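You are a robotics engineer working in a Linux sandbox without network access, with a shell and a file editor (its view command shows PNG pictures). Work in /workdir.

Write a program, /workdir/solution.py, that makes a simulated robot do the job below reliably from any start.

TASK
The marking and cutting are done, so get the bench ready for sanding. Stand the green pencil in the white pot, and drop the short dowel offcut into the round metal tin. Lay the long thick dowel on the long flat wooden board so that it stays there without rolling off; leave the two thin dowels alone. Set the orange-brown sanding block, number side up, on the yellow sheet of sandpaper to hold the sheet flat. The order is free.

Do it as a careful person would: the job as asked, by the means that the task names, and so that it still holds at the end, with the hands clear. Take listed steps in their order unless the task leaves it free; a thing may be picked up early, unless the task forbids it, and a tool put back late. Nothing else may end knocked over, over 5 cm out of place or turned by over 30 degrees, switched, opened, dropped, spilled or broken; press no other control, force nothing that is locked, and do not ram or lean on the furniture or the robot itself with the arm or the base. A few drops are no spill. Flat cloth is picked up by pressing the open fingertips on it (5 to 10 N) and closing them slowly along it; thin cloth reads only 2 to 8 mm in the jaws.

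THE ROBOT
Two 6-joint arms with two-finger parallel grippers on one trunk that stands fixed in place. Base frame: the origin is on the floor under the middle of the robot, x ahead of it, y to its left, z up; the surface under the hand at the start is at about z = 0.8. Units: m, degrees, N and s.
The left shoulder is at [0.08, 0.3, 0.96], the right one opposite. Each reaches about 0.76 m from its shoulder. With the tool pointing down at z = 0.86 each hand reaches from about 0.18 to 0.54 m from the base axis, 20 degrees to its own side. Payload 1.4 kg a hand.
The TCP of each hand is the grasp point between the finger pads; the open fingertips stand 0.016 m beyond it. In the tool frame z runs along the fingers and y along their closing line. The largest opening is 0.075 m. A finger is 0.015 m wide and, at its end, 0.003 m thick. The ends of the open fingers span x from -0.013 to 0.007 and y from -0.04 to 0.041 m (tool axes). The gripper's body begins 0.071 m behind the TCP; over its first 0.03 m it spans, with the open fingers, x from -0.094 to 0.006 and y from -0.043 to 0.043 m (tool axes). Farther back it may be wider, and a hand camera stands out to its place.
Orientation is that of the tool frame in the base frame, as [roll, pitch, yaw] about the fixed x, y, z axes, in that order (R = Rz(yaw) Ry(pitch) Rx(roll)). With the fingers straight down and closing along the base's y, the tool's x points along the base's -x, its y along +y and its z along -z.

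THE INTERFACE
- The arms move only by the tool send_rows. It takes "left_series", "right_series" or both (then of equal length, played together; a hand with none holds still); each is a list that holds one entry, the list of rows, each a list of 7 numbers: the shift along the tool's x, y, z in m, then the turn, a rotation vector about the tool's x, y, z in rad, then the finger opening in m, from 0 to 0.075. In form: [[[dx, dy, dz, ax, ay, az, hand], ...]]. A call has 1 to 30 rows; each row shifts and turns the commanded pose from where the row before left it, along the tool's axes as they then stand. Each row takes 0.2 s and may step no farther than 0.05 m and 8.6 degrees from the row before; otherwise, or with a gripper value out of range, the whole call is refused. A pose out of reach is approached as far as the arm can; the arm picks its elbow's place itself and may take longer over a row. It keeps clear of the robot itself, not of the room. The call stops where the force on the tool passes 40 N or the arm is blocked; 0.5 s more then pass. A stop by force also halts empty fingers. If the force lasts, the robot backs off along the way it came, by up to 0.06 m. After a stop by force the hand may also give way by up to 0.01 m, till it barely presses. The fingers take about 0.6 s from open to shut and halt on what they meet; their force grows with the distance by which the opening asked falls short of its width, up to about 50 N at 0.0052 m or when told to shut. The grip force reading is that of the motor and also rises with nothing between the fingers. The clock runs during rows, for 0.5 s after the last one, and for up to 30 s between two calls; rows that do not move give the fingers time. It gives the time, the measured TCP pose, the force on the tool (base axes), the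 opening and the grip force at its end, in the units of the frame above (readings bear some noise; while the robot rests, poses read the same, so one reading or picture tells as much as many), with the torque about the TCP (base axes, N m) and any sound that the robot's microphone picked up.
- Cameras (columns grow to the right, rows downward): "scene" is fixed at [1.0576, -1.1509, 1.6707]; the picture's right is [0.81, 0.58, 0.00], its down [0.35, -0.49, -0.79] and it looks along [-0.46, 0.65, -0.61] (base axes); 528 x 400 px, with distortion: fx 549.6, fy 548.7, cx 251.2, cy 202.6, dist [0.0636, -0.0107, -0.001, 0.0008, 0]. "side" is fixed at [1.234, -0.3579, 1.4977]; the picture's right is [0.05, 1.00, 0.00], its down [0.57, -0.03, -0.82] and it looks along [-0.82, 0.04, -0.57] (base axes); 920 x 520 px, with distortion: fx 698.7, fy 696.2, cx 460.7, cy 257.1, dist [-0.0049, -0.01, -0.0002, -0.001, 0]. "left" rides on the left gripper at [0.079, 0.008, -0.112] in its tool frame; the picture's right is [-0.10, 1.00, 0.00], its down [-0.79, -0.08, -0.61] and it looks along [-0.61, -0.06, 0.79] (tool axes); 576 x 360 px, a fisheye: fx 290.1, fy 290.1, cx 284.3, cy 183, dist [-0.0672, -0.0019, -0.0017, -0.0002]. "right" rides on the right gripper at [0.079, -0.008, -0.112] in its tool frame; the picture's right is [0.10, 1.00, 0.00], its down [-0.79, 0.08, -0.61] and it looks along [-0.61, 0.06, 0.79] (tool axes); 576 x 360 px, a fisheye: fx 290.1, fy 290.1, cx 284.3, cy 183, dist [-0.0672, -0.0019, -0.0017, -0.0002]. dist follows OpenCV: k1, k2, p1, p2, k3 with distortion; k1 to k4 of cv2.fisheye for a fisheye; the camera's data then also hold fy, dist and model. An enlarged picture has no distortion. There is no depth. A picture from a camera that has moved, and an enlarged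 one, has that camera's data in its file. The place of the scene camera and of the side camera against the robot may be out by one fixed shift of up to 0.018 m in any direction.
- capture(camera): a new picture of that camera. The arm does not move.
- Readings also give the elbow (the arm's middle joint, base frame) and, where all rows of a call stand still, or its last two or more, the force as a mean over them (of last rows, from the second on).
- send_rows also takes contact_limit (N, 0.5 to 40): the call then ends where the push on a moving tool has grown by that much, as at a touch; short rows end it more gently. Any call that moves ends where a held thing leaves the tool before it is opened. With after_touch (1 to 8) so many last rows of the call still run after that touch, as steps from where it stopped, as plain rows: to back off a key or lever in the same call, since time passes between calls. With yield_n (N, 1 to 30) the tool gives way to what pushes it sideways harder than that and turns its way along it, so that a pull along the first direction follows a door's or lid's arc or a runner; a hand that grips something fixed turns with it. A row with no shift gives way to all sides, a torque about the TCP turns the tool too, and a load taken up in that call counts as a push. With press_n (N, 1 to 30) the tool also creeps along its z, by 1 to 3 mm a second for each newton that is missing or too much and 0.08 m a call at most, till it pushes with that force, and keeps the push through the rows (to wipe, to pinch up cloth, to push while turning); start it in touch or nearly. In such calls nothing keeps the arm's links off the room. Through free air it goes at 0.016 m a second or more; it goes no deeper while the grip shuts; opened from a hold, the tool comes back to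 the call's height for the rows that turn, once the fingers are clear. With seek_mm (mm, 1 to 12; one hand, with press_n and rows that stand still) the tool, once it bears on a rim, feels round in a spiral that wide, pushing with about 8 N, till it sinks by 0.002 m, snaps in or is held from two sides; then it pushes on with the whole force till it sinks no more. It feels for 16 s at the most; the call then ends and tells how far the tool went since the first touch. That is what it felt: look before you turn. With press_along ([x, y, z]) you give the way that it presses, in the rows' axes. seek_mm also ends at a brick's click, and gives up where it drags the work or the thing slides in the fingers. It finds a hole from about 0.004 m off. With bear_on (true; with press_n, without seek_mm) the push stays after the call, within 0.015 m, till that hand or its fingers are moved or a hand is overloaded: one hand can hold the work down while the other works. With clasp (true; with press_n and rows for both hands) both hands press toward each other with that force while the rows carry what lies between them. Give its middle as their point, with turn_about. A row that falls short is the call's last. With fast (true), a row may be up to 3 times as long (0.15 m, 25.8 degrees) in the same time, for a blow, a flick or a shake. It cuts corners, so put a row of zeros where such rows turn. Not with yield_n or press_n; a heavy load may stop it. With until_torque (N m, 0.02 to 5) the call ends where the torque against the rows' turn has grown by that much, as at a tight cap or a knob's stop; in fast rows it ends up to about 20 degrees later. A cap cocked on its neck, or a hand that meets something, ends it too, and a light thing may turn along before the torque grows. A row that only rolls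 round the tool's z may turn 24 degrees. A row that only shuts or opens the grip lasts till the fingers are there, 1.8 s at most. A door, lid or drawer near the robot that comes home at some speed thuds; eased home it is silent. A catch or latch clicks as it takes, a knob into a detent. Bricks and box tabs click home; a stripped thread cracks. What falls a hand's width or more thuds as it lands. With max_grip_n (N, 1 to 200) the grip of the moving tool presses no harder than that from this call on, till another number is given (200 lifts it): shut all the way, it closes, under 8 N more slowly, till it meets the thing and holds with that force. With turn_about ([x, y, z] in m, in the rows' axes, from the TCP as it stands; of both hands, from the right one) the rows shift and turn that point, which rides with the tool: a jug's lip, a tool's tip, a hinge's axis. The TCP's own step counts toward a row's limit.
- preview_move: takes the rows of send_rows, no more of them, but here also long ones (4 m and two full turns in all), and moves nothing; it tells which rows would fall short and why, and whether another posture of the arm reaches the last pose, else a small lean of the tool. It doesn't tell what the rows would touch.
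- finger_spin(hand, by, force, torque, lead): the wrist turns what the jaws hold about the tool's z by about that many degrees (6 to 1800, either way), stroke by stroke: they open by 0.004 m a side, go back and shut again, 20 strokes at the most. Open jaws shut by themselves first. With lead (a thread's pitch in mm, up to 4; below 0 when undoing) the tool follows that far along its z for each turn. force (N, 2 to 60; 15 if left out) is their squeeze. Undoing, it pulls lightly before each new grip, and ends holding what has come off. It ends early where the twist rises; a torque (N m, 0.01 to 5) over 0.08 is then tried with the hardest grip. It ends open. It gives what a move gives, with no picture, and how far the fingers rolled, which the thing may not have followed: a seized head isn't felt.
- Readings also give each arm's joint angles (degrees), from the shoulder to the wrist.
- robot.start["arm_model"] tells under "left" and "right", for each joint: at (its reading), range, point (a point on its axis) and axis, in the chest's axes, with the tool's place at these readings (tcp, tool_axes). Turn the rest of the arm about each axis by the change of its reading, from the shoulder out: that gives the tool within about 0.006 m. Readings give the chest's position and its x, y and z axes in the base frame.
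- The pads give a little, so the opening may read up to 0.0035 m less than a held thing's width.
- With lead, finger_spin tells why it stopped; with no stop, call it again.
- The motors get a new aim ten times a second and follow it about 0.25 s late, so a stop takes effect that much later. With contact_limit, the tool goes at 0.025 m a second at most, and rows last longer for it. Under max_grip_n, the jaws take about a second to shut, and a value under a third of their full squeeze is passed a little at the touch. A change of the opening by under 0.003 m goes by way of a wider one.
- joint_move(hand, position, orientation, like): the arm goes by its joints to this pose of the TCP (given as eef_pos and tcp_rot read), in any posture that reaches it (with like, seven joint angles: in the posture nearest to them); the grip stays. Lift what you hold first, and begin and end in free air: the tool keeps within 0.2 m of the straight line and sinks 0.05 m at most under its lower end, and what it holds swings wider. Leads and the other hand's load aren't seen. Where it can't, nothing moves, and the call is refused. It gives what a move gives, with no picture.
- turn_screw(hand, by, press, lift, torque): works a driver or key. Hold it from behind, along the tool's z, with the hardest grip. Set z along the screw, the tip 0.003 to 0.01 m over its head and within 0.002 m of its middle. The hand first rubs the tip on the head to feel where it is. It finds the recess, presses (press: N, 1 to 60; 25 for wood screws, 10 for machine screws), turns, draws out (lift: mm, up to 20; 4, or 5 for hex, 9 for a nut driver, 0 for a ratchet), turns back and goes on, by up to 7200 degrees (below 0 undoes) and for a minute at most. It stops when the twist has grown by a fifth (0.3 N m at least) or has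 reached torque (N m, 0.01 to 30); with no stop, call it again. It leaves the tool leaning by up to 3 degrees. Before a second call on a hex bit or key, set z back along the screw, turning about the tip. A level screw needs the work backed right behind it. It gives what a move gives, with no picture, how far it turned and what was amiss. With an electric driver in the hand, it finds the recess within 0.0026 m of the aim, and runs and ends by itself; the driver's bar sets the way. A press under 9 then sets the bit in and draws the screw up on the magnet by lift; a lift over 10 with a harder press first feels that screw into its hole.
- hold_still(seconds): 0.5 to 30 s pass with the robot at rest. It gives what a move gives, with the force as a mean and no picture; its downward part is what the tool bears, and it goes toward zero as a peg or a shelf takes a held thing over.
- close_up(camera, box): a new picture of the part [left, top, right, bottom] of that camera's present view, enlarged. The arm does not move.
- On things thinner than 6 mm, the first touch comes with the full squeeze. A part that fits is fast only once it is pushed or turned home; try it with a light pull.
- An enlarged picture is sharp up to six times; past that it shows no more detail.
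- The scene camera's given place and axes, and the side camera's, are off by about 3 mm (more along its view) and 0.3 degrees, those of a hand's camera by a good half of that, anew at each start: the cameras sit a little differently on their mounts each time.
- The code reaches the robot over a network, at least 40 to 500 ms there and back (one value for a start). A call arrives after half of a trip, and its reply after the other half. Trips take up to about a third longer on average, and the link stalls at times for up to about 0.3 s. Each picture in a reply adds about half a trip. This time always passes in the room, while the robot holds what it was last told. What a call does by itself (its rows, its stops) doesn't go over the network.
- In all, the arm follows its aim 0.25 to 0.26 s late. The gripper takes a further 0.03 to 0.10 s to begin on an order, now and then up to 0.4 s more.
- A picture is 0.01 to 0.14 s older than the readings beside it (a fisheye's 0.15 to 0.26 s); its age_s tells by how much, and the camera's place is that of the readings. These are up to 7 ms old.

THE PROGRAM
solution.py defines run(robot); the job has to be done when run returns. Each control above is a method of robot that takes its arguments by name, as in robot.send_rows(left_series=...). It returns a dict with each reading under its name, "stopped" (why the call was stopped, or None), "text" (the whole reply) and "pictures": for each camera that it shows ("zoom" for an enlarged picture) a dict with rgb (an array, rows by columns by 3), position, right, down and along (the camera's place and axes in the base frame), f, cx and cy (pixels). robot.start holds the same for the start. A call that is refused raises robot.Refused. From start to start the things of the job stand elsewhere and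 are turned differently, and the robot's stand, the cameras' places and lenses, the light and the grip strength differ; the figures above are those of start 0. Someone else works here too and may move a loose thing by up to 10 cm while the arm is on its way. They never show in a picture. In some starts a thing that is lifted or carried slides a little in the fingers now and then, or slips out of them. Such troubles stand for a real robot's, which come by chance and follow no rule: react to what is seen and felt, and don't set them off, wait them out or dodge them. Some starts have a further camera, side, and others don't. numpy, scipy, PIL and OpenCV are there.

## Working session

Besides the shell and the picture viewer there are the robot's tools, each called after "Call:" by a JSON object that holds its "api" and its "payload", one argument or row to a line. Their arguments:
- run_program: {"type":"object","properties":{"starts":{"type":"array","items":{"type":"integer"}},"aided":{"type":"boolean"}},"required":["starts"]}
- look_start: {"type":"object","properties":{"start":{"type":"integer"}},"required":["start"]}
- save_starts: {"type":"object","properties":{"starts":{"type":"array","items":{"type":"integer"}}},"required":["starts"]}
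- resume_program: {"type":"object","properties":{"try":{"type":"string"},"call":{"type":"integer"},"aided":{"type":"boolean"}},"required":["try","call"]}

Start 0 reads:
t: 0.0
left_eef_pos: [0.3974, 0.2999, 0.8851]
left_tcp_rot: [-179.4, 0.2, 179.9]
left_force: [0.3, 0.0, -0.4]
left_ft_torque: [-0.02, 0.0, 0.0]
left_width: 0.0749
left_grasp_force: 0.0
left_joint angles: [-0.2, 26.6, 0.0, 93.3, 59.9, 89.4, -0.4]
left_elbow: [0.1981, 0.3009, 1.1961]
right_eef_pos: [0.3967, -0.3004, 0.8842]
right_tcp_rot: [179.6, -0.1, -179.9]
right_force: [0.4, 0.6, 0.4]
right_ft_torque: [0.02, -0.02, 0.02]
right_width: 0.0749
right_grasp_force: 0.0
right_joint angles: [-0.2, 26.8, 0.0, 93.3, 60.0, 89.6, -0.3]
right_elbow: [0.1991, -0.3011, 1.196]
chest position: [-0.0001, -0.0, 0.9598]
chest axes: [[1.0, 0.0, 0.0], [0.0, 1.0, 0.0], [0.0, 0.0, 1.0]]
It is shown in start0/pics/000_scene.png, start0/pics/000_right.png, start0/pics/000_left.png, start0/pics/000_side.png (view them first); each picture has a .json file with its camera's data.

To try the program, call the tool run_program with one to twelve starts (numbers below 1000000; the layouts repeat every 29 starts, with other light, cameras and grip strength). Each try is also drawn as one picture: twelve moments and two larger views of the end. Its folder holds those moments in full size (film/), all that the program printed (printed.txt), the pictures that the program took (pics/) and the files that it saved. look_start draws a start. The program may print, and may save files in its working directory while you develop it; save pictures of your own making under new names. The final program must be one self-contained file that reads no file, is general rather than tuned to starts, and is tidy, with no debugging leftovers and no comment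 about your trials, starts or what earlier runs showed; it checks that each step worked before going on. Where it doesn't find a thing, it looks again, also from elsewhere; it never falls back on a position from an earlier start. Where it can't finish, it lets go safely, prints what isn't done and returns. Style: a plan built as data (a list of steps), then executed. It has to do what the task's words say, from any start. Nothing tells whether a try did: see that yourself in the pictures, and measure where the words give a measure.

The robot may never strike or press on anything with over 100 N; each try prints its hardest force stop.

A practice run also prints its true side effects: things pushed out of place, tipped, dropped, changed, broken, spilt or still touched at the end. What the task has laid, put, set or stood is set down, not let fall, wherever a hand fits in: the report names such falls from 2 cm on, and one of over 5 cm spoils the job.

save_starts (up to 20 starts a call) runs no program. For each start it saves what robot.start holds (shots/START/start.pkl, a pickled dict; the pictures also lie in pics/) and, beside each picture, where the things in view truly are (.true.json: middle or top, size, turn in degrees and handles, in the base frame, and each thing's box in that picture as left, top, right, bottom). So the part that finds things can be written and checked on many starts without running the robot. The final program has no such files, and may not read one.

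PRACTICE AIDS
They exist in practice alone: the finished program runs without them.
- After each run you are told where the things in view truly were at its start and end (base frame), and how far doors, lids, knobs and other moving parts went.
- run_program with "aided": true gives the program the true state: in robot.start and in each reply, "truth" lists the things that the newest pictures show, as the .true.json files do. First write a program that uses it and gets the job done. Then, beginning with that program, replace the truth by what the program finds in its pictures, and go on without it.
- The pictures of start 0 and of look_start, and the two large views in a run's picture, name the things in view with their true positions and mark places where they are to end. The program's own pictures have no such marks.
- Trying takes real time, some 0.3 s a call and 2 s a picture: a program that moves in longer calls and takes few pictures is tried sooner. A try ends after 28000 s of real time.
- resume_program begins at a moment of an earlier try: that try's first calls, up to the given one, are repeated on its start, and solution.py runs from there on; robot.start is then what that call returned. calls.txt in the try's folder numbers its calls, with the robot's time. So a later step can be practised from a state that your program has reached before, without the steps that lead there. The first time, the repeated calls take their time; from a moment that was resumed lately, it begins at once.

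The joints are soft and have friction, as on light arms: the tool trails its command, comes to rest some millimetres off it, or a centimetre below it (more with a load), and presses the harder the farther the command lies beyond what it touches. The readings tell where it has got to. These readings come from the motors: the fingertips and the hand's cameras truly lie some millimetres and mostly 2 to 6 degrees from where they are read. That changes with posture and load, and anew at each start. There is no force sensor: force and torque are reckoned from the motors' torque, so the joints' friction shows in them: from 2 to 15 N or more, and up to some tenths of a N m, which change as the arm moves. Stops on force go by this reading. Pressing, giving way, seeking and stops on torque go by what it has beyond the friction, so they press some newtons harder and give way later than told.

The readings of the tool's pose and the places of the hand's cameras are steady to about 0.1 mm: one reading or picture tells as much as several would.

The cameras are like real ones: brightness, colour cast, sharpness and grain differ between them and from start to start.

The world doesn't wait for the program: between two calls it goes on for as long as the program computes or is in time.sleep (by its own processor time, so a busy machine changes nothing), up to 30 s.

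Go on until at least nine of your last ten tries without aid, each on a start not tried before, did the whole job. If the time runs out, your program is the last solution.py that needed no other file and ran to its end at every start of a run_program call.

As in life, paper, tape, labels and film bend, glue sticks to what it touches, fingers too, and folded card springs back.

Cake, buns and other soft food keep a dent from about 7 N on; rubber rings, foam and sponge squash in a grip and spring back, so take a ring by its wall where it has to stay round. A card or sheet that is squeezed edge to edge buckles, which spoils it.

```bash
cd /workdir; ls -laR . | head -50; cat start0/pics/*.json; nproc; free -g; python3 -c "import numpy, scipy, cv2, PIL, sys; print(sys.version, numpy.__version__, scipy.__version__, cv2.__version__, PIL.__version__)"; pip list 2>/dev/null
```

```text
.:
total 16
drwxr-xr-x  4 agent agent 4096 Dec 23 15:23 .
drwxr-xr-x 22 root  root  4096 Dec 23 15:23 ..
drwxr-xr-x  2 agent agent 4096 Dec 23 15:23 pics
drwxr-xr-x  3 agent agent 4096 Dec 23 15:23 start0

./pics:
total 8
drwxr-xr-x 2 agent agent 4096 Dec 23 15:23 .
drwxr-xr-x 4 agent agent 4096 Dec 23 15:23 ..

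./start0:
total 12
drwxr-xr-x 3 agent agent 4096 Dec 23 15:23 .
drwxr-xr-x 4 agent agent 4096 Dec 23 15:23 ..
drwxr-xr-x 2 agent agent 4096 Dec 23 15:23 pics

./start0/pics:
total 1444
drwxr-xr-x 2 agent agent   4096 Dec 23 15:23 .
drwxr-xr-x 3 agent agent   4096 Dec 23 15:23 ..
-rw-r--r-- 1 agent agent    275 Jan  1  1970 000_left.json
-rw-r--r-- 1 agent agent 286148 Jan  1  1970 000_left.png
-rw-r--r-- 1 agent agent    276 Jan  1  1970 000_right.json
-rw-r--r-- 1 agent agent 277104 Jan  1  1970 000_right.png
-rw-r--r-- 1 agent agent    276 Jan  1  1970 000_scene.json
-rw-r--r-- 1 agent agent 317717 Jan  1  1970 000_scene.png
-rw-r--r-- 1 agent agent    274 Jan  1  1970 000_side.json
-rw-r--r-- 1 agent agent 567902 Jan  1  1970 000_side.png
{"position": [0.3178, 0.3089, 0.997], "right": [0.1001, 0.995, -0.0078], "down": [0.7843, -0.074, 0.616], "along": [0.6123, -0.0678, -0.7877], "f": 290.1, "cx": 284.3, "cy": 183.0, "fy": 290.1, "dist": [-0.0672, -0.0019, -0.0017, -0.0002], "model": "fisheye", "age_s": 0.233}{"position": [0.3185, -0.3098, 0.9959], "right": [-0.0988, 0.9951, 0.008], "down": [0.7878, 0.0733, 0.6116], "along": [0.608, 0.0668, -0.7911], "f": 290.1, "cx": 284.3, "cy": 183.0, "fy": 290.1, "dist": [-0.0672, -0.0019, -0.0017, -0.0002], "model": "fisheye", "age_s": 0.211}{"position": [1.0576, -1.1509, 1.6707], "right": [0.8141, 0.5807, 0.0], "down": [0.3527, -0.4944, -0.7945], "along": [-0.4613, 0.6468, -0.6073], "f": 549.6, "cx": 251.2, "cy": 202.6, "fy": 548.7, "dist": [0.0636, -0.0107, -0.001, 0.0008, 0], "model": "radial", "age_s": 0.082}{"position": [1.234, -0.3579, 1.4977], "right": [0.0538, 0.9986, 0.0], "down": [0.5653, -0.0304, -0.8244], "along": [-0.8232, 0.0443, -0.5661], "f": 698.7, "cx": 460.7, "cy": 257.1, "fy": 696.2, "dist": [-0.0049, -0.01, -0.0002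, -0.001, 0], "model": "radial", "age_s": 0.06}2
               total        used        free      shared  buff/cache   available
Mem:               3           0           3           0           0           3
Swap:              0           0           0
3.13.15 (main, Aug  5 2026, 12:25:43) [GCC 15.3.0] 2.3.5 1.16.1 4.12.0 12.3.0
```

View /workdir/start0/pics/000_scene.png

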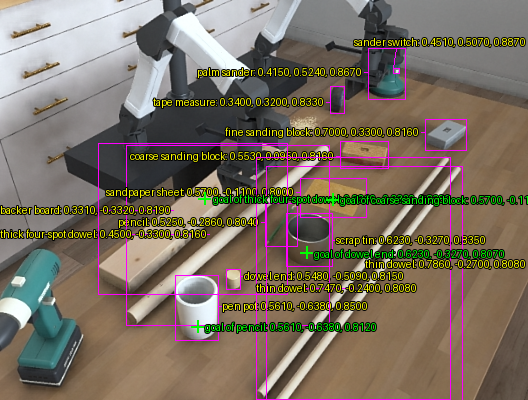

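View /workdir/start0/pics/000_side.png

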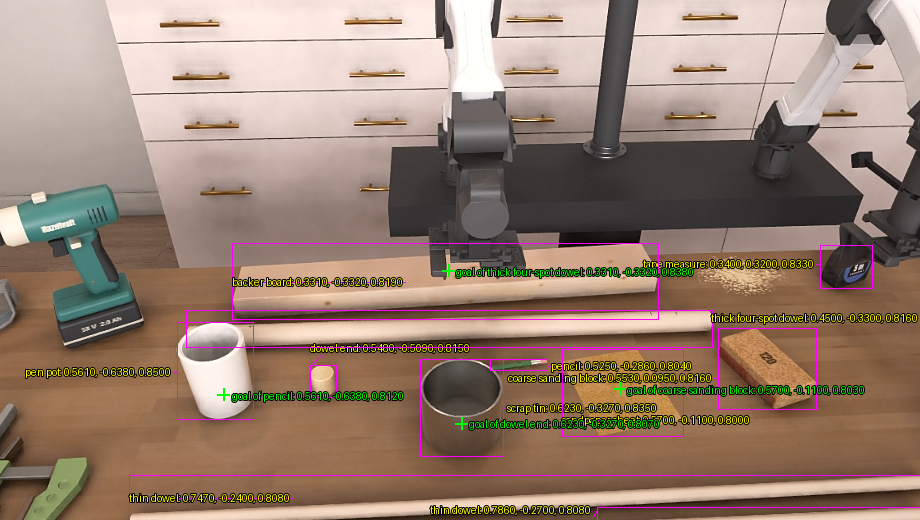

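View /workdir/start0/pics/000_left.png

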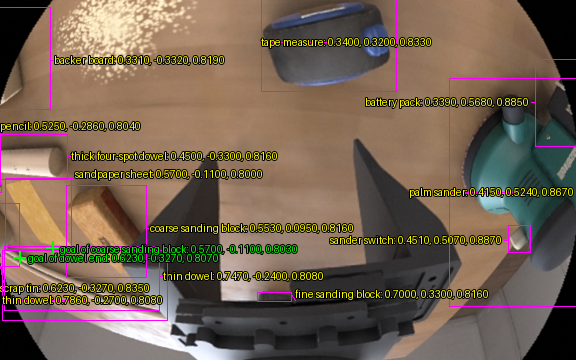

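View /workdir/start0/pics/000_right.png

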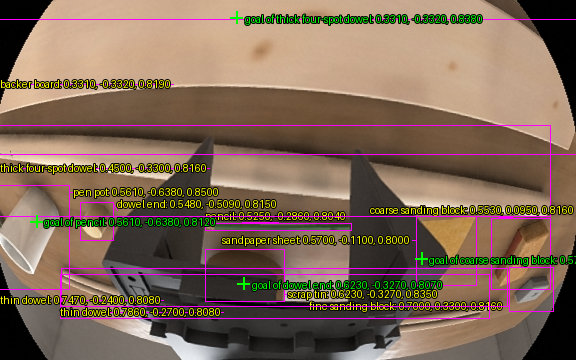

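Call:
{"api": "save_starts", "payload": {
  "starts": [0,1,2,3,4,5,6,7,8,9,10,11,12,13,14,15,16,17,18,19]
}}

```text
shots/0: start.pkl, pics/000_scene.true.json, pics/000_right.true.json, pics/000_left.true.json, pics/000_side.true.json
shots/1: start.pkl, pics/000_scene.true.json, pics/000_right.true.json, pics/000_left.true.json, pics/000_side.true.json
shots/2: start.pkl, pics/000_scene.true.json, pics/000_right.true.json, pics/000_left.true.json, pics/000_side.true.json
shots/3: start.pkl, pics/000_scene.true.json, pics/000_right.true.json, pics/000_left.true.json, pics/000_side.true.json
shots/4: start.pkl, pics/000_scene.true.json, pics/000_right.true.json, pics/000_left.true.json, pics/000_side.true.json
shots/5: start.pkl, pics/000_scene.true.json, pics/000_right.true.json, pics/000_left.true.json, pics/000_side.true.json
shots/6: start.pkl, pics/000_scene.true.json, pics/000_right.true.json, pics/000_left.true.json, pics/000_side.true.json
shots/7: start.pkl, pics/000_scene.true.json, pics/000_right.true.json, pics/000_left.true.json, pics/000_side.true.json
shots/8: start.pkl, pics/000_scene.true.json, pics/000_right.true.json, pics/000_left.true.json, pics/000_side.true.json
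shots/9: start.pkl, pics/000_scene.true.json, pics/000_right.true.json, pics/000_left.true.json, pics/000_side.true.json
shots/10: start.pkl, pics/000_scene.true.json, pics/000_right.true.json, pics/000_left.true.json, pics/000_side.true.json
shots/11: start.pkl, pics/000_scene.true.json, pics/000_right.true.json, pics/000_left.true.json, pics/000_side.true.json
shots/12: start.pkl, pics/000_scene.true.json, pics/000_right.true.json, pics/000_left.true.json, pics/000_side.true.json
shots/13: start.pkl, pics/000_scene.true.json, pics/000_right.true.json, pics/000_left.true.json, pics/000_side.true.json
shots/14: start.pkl, pics/000_scene.true.json, pics/000_right.true.json, pics/000_left.true.json, pics/000_side.true.json
shots/15: start.pkl, pics/000_scene.true.json, pics/000_right.true.json, pics/000_left.true.json, pics/000_side.true.json
shots/16: start.pkl, pics/000_scene.true.json, pics/000_right.true.json, pics/000_left.true.json, pics/000_side.true.json
shots/17: start.pkl, pics/000_scene.true.json, pics/000_right.true.json, pics/000_left.true.json, pics/000_side.true.json
shots/18: start.pkl, pics/000_scene.true.json, pics/000_right.true.json, pics/000_left.true.json, pics/000_side.true.json
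shots/19: start.pkl, pics/000_scene.true.json, pics/000_right.true.json, pics/000_left.true.json, pics/000_side.true.json
```

```bash
cd /workdir; ls -la shots/0 shots/0/pics; cat shots/0/pics/000_scene.true.json; echo; python3 -c "
import pickle
s=pickle.load(open('shots/0/start.pkl','rb'))
for k,v in s.items():
    if k=='pictures':
        for c,p in v.items():
            print(c,{a:(b.shape if a=='rgb' else b) for a,b in p.items()})
    else: print(k,repr(v))
"
```

```text
shots/0:
total 3256
drwxr-xr-x  3 agent agent    4096 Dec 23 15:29 .
drwxr-xr-x 22 agent agent    4096 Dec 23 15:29 ..
drwxr-xr-x  2 agent agent    4096 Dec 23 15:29 pics
-rw-r--r--  1 agent agent 3318363 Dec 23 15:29 start.pkl

shots/0/pics:
total 1400
drwxr-xr-x 2 agent agent   4096 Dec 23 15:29 .
drwxr-xr-x 3 agent agent   4096 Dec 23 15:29 ..
-rw-r--r-- 1 agent agent    275 Jan  1  1970 000_left.json
-rw-r--r-- 1 agent agent 264941 Jan  1  1970 000_left.png
-rw-r--r-- 1 agent agent   2802 Jan  1  1970 000_left.true.json
-rw-r--r-- 1 agent agent    276 Jan  1  1970 000_right.json
-rw-r--r-- 1 agent agent 261266 Jan  1  1970 000_right.png
-rw-r--r-- 1 agent agent   2758 Jan  1  1970 000_right.true.json
-rw-r--r-- 1 agent agent    276 Jan  1  1970 000_scene.json
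-rw-r--r-- 1 agent agent 293573 Jan  1  1970 000_scene.png
-rw-r--r-- 1 agent agent   2845 Jan  1  1970 000_scene.true.json
-rw-r--r-- 1 agent agent    274 Jan  1  1970 000_side.json
-rw-r--r-- 1 agent agent 568824 Jan  1  1970 000_side.png
-rw-r--r-- 1 agent agent   2764 Jan  1  1970 000_side.true.json
{"time_s": 0.0, "things": [{"name": "pencil", "centre": [0.525, -0.286, 0.804], "size": [0.172, 0.008, 0.008], "yaw": -82.0, "tilt": 0, "foot_top_z": [0.8, 0.808], "box": [265, 203, 297, 246]}, {"name": "pen pot", "centre": [0.561, -0.638, 0.85], "size": [0.08, 0.078, 0.1], "yaw": -158.0, "tilt": 0, "foot_top_z": [0.8, 0.9], "box": [175, 275, 218, 340]}, {"name": "dowel end", "centre": [0.548, -0.509, 0.815], "size": [0.031, 0.031, 0.03], "yaw": -111.0, "tilt": 0, "foot_top_z": [0.8, 0.83], "box": [226, 269, 240, 289]}, {"name": "scrap tin", "centre": [0.623, -0.327, 0.835], "size": [0.1, 0.1, 0.07], "yaw": -22.0, "tilt": 0, "foot_top_z": [0.8, 0.87], "box": [286, 213, 332, 266]}, {"name": "thick four-spot dowel", "centre": [0.45, -0.33, 0.816], "size": [0.762, 0.032, 0.032], "yaw": 90.0, "tilt": 0, "foot_top_z": [0.8, 0.832], "box": [126, 145, 329, 325]}, {"name": "backer board top", "top": [0.331, -0.332, 0.838], "size": [0.66, 0.088], "yaw": 93.0}, {"name": "coarse sanding block", "centre": [0.553, 0.095, 0.816], "size": [0.12, 0.064, 0.032], "yaw": 18.0, "tilt": 0, "foot_top_z": [0.8, 0.832], "box": [340, 141, 388, 168]}, {"name": "sandpaper sheet", "centre": [0.57, -0.11, 0.8], "corners": [[0.491, -0.065, 0.8], [0.511, -0.179, 0.8], [0.649, -0.154, 0.8], [0.629, -0.041, 0.8]], "top_z": 0.801, "own_corners": [[0.649, -0.154, 0.8], [0.629, -0.041, 0.8], [0.491, -0.065, 0.8], [0.511, -0.179, 0.8]], "lies_open": 1.0, "box": [300, 178, 366, 217]}, {"name": "tape measure",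 "centre": [0.34, 0.32, 0.833], "size": [0.072, 0.032, 0.067], "yaw": 110.0, "tilt": 1, "foot_top_z": [0.8, 0.867], "box": [330, 86, 344, 113]}, {"name": "backer board", "centre": [0.331, -0.332, 0.819], "size": [0.66, 0.089, 0.038], "yaw": 93.0, "tilt": 0, "foot_top_z": [0.8, 0.838], "box": [98, 143, 287, 294]}, {"name": "sander switch", "centre": [0.451, 0.507, 0.887], "handles": [[0.458, 0.503, 0.887]], "moves": "slides", "axis": [0.42, 0.91, 0.0], "now": 0.0, "shut_open": [0.0, 0.016], "box": [393, 68, 399, 73]}, {"name": "palm sander", "centre": [0.415, 0.524, 0.867], "size": [0.135, 0.14, 0.128], "yaw": 164.0, "tilt": 90, "foot_top_z": [0.8, 0.935], "box": [368, 48, 405, 99]}, {"name": "battery pack", "centre": [0.339, 0.568, 0.885], "size": [0.108, 0.072, 0.046], "yaw": 162.0, "tilt": 90, "foot_top_z": [0.831, 0.939]}, {"name": "fine sanding block", "centre": [0.7, 0.33, 0.816], "size": [0.12, 0.064, 0.032], "yaw": 82.0, "tilt": 0, "foot_top_z": [0.8, 0.832], "box": [425, 119, 466, 150]}, {"name": "thin dowel", "centre": [0.747, -0.24, 0.808], "size": [0.914, 0.016, 0.016], "yaw": 90.0, "tilt": 0, "foot_top_z": [0.8, 0.816], "box": [256, 157, 450, 399]}, {"name": "thin dowel", "centre": [0.786, -0.27, 0.808], "size": [0.914, 0.016, 0.016], "yaw": 90.0, "tilt": 0, "foot_top_z": [0.8, 0.816], "box": [266, 166, 462, 414]}]}
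stopped None
text 't: 0.0\nleft_eef_pos: [0.3974, 0.2999, 0.8851]\nleft_tcp_rot: [-179.4, 0.2, 179.9]\nleft_force: [0.3, 0.0, -0.4]\nleft_ft_torque: [-0.02, 0.0, 0.0]\nleft_width: 0.0749\nleft_grasp_force: 0.0\nleft_joint angles: [-0.2, 26.6, 0.0, 93.3, 59.9, 89.4, -0.4]\nleft_elbow: [0.1981, 0.3009, 1.1961]\nright_eef_pos: [0.3967, -0.3004, 0.8842]\nright_tcp_rot: [179.6, -0.1, -179.9]\nright_force: [0.4, 0.6, 0.4]\nright_ft_torque: [0.02, -0.02, 0.02]\nright_width: 0.0749\nright_grasp_force: 0.0\nright_joint angles: [-0.2, 26.8, 0.0, 93.3, 60.0, 89.6, -0.3]\nright_elbow: [0.1991, -0.3011, 1.196]\nchest position: [-0.0001, -0.0, 0.9598]\nchest axes: [[1.0, 0.0, 0.0], [0.0, 1.0, 0.0], [0.0, 0.0, 1.0]]'
t 0.0
left_eef_pos [0.3974, 0.2999, 0.8851]
left_tcp_rot [-179.4, 0.2, 179.9]
left_force [0.3, 0.0, -0.4]
left_ft_torque [-0.02, 0.0, 0.0]
left_width 0.0749
left_grasp_force 0.0
left_joint angles [-0.2, 26.6, 0.0, 93.3, 59.9, 89.4, -0.4]
left_elbow [0.1981, 0.3009, 1.1961]
right_eef_pos [0.3967, -0.3004, 0.8842]
right_tcp_rot [179.6, -0.1, -179.9]
right_force [0.4, 0.6, 0.4]
right_ft_torque [0.02, -0.02, 0.02]
right_width 0.0749
right_grasp_force 0.0
right_joint angles [-0.2, 26.8, 0.0, 93.3, 60.0, 89.6, -0.3]
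right_elbow [0.1991, -0.3011, 1.196]
chest position [-0.0001, -0.0, 0.9598]
chest axes [[1.0, 0.0, 0.0], [0.0, 1.0, 0.0], [0.0, 0.0, 1.0]]
scene {'position': array([ 1.0576, -1.1509,  1.6707]), 'right': array([0.8141, 0.5807, 0.    ]), 'down': array([ 0.3527, -0.4944, -0.7945]), 'along': array([-0.4613,  0.6468, -0.6073]), 'f': 549.6, 'cx': 251.2, 'cy': 202.6, 'fy': 548.7, 'dist': array([ 0.0636, -0.0107, -0.001 ,  0.0008,  0.    ]), 'model': 'radial', 'age_s': 0.082, 'rgb': (400, 528, 3)}
right {'position': array([ 0.3185, -0.3098,  0.9959]), 'right': array([-0.0988,  0.9951,  0.008 ]), 'down': array([0.7878, 0.0733, 0.6116]), 'along': array([ 0.608 ,  0.0668, -0.7911]), 'f': 290.1, 'cx': 284.3, 'cy': 183.0, 'fy': 290.1, 'dist': array([-0.0672, -0.0019, -0.0017, -0.0002]), 'model': 'fisheye', 'age_s': 0.211, 'rgb': (360, 576, 3)}
left {'position': array([0.3178, 0.3089, 0.997 ]), 'right': array([ 0.1001,  0.995 , -0.0078]), 'down': array([ 0.7843, -0.074 ,  0.616 ]), 'along': array([ 0.6123, -0.0678, -0.7877]), 'f': 290.1, 'cx': 284.3, 'cy': 183.0, 'fy': 290.1, 'dist': array([-0.0672, -0.0019, -0.0017, -0.0002]), 'model': 'fisheye', 'age_s': 0.233, 'rgb': (360, 576, 3)}
side {'position': array([ 1.234 , -0.3579,  1.4977]), 'right': array([0.0538, 0.9986, 0.    ]), 'down': array([ 0.5653, -0.0304, -0.8244]), 'along': array([-0.8232,  0.0443, -0.5661]), 'f': 698.7, 'cx': 460.7, 'cy': 257.1, 'fy': 696.2, 'dist': array([-0.0049, -0.01  , -0.0002, -0.001 ,  0.    ]), 'model': 'radial', 'age_s': 0.06, 'rgb': (520, 920, 3)}
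arm_model {'left': {'at': [-0.23, 26.65, 0.0, 93.27, 59.88, 89.45, -0.37], 'range': [[-148.0, 173.0], [-88.0, 118.0], [0.0, 0.0], [2.0, 175.0], [-88.0, 88.0], [2.0, 178.0], [-118.0, 118.0]], 'point': [[0.06, 0.3, -0.0409], [0.08, 0.3001, 0.0], [0.08, 0.3001, 0.0], [0.1984, 0.3005, 0.236], [0.4407, 0.3015, 0.1658], [0.4804, 0.3017, 0.0919], [0.4411, 0.3012, 0.0565]], 'axis': [[0.0, 0.0, -1.0], [-0.004, 1.0, 0.0], [0.0, 0.0, 0.0], [-0.004, 1.0, 0.0], [-0.004, 1.0, 0.0], [1.0, 0.004, 0.0035], [-0.0035, 0.0096, 0.9999]], 'slides': [False, False, False, False, False, False, False], 'tcp': [0.3975, 0.3, -0.0747], 'tool_axes': [[-1.0, 0.0024, -0.0036], [0.0024, 1.0, -0.0096], [0.0035, -0.0096, -0.9999]]}, 'right': {'at': [-0.22, 26.82, 0.0, 93.34, 59.95, 89.6, -0.3], 'range': [[-148.0, 173.0], [-88.0, 118.0], [0.0, 0.0], [2.0, 175.0], [-88.0, 88.0], [2.0, 178.0], [-118.0, 118.0]], 'point': [[0.06, -0.3, -0.0409], [0.08, -0.3001, 0.0], [0.08, -0.3001, 0.0], [0.1991, -0.3005, 0.2356], [0.4411, -0.3015, 0.1644], [0.4804, -0.3016, 0.0903], [0.4409, -0.3012, 0.0551]], 'axis': [[0.0, 0.0, 1.0], [0.0039, 1.0, 0.0], [0.0, 0.0, 0.0], [0.0039, 1.0, 0.0], [0.0039, 1.0, 0.0], [-1.0, 0.0039, 0.002], [-0.002, 0.007, -1.0]], 'slides': [False, False, False, False, False, False, False], 'tcp': [0.3966, -0.3004, -0.0758], 'tool_axes': [[-1.0, -0.0013, 0.002], [-0.0013, 1.0, 0.007], [-0.002, 0.007, -1.0]]}}
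```

Call:
{"api": "save_starts", "payload": {
  "starts": [20,21,22,23,24,25,26,27,28,29,30,31,32,33,34,35,36,37,38,39]
}}

```text
shots/20: start.pkl, pics/000_scene.true.json, pics/000_right.true.json, pics/000_left.true.json, pics/000_side.true.json
shots/21: start.pkl, pics/000_scene.true.json, pics/000_right.true.json, pics/000_left.true.json, pics/000_side.true.json
shots/22: start.pkl, pics/000_scene.true.json, pics/000_right.true.json, pics/000_left.true.json, pics/000_side.true.json
shots/23: start.pkl, pics/000_scene.true.json, pics/000_right.true.json, pics/000_left.true.json, pics/000_side.true.json
shots/24: start.pkl, pics/000_scene.true.json, pics/000_right.true.json, pics/000_left.true.json, pics/000_side.true.json
shots/25: start.pkl, pics/000_scene.true.json, pics/000_right.true.json, pics/000_left.true.json, pics/000_side.true.json
shots/26: start.pkl, pics/000_scene.true.json, pics/000_right.true.json, pics/000_left.true.json, pics/000_side.true.json
shots/27: start.pkl, pics/000_scene.true.json, pics/000_right.true.json, pics/000_left.true.json, pics/000_side.true.json
shots/28: start.pkl, pics/000_scene.true.json, pics/000_right.true.json, pics/000_left.true.json, pics/000_side.true.json
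shots/29: start.pkl, pics/000_scene.true.json, pics/000_right.true.json, pics/000_left.true.json, pics/000_side.true.json
shots/30: start.pkl, pics/000_scene.true.json, pics/000_right.true.json, pics/000_left.true.json, pics/000_side.true.json
shots/31: start.pkl, pics/000_scene.true.json, pics/000_right.true.json, pics/000_left.true.json, pics/000_side.true.json
shots/32: start.pkl, pics/000_scene.true.json, pics/000_right.true.json, pics/000_left.true.json, pics/000_side.true.json
shots/33: start.pkl, pics/000_scene.true.json, pics/000_right.true.json, pics/000_left.true.json, pics/000_side.true.json
shots/34: start.pkl, pics/000_scene.true.json, pics/000_right.true.json, pics/000_left.true.json, pics/000_side.true.json
shots/35: start.pkl, pics/000_scene.true.json, pics/000_right.true.json, pics/000_left.true.json, pics/000_side.true.json
shots/36: start.pkl, pics/000_scene.true.json, pics/000_right.true.json, pics/000_left.true.json, pics/000_side.true.json
shots/37: start.pkl, pics/000_scene.true.json, pics/000_right.true.json, pics/000_left.true.json, pics/000_side.true.json
shots/38: start.pkl, pics/000_scene.true.json, pics/000_right.true.json, pics/000_left.true.json, pics/000_side.true.json
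shots/39: start.pkl, pics/000_scene.true.json, pics/000_right.true.json, pics/000_left.true.json, pics/000_side.true.json
```

```bash
cd /workdir; mkdir -p dev viz; cat > dev/mont.py <<'E'
import pickle,sys,numpy as np,cv2
def load(i): return pickle.load(open(f'/workdir/shots/{i}/start.pkl','rb'))
def mont(ims,cols,size=None):
    if size is None: size=(max(i.shape[1] for i in ims),max(i.shape[0] for i in ims))
    W,H=size
    rows=(len(ims)+cols-1)//cols
    out=np.zeros((rows*H,cols*W,3),np.uint8)
    for k,im in enumerate(ims):
        s=min(W/im.shape[1],H/im.shape[0])
        if s!=1: im=cv2.resize(im,(int(im.shape[1]*s),int(im.shape[0]*s)),interpolation=cv2.INTER_AREA if s<1 else cv2.INTER_CUBIC)
        r,c=divmod(k,cols); out[r*H:r*H+im.shape[0],c*W:c*W+im.shape[1]]=im
    return out
def save(n,im): cv2.imwrite(n,np.ascontiguousarray(im[...,::-1]))
if __name__=='__main__':
    cam=sys.argv[1]; ids=range(int(sys.argv[2]),int(sys.argv[3]))
    ims=[]
    for i in ids:
        im=load(i)['pictures'][cam]['rgb'].copy()
        cv2.putText(im,str(i),(5,25),0,0.9,(255,0,0),2); ims.append(im)
    save(f'/workdir/viz/m_{cam}_{sys.argv[2]}.png',mont(ims,int(sys.argv[4])))
E
python3 dev/mont.py scene 0 12 3; python3 dev/mont.py scene 12 24 3; python3 dev/mont.py side 0 6 2
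python3 - <<'E'
import json,pickle
import numpy as np
for i in range(40):
    T={}
    for c in ['scene','side','left','right']:
        for t in json.load(open(f'/workdir/shots/{i}/pics/000_{c}.true.json'))['things']:
            T.setdefault(t['name'],t)
    s=pickle.load(open(f'/workdir/shots/{i}/start.pkl','rb'))
    o=f'{i:2d} '
    for n in ['pencil','pen pot','dowel end','scrap tin','thick four-spot dowel','backer board','coarse sanding block','sandpaper sheet']:
        t=T.get(n)
        o+= f"{n[:3]} {t['centre'][0]:.2f},{t['centre'][1]:5.2f},{t.get('yaw',0):4.0f}| " if t else n+' none'
    print(o, T['backer board']['foot_top_z'])
E
```

```text
 0 pen 0.53,-0.29, -82| pen 0.56,-0.64,-158| dow 0.55,-0.51,-111| scr 0.62,-0.33, -22| thi 0.45,-0.33,  90| bac 0.33,-0.33,  93| coa 0.55, 0.10,  18| san 0.57,-0.11,   0|  [0.8, 0.838]Traceback (most recent call last):
  File "<stdin>", line 13, in <module>
KeyError: 'backer board'
```

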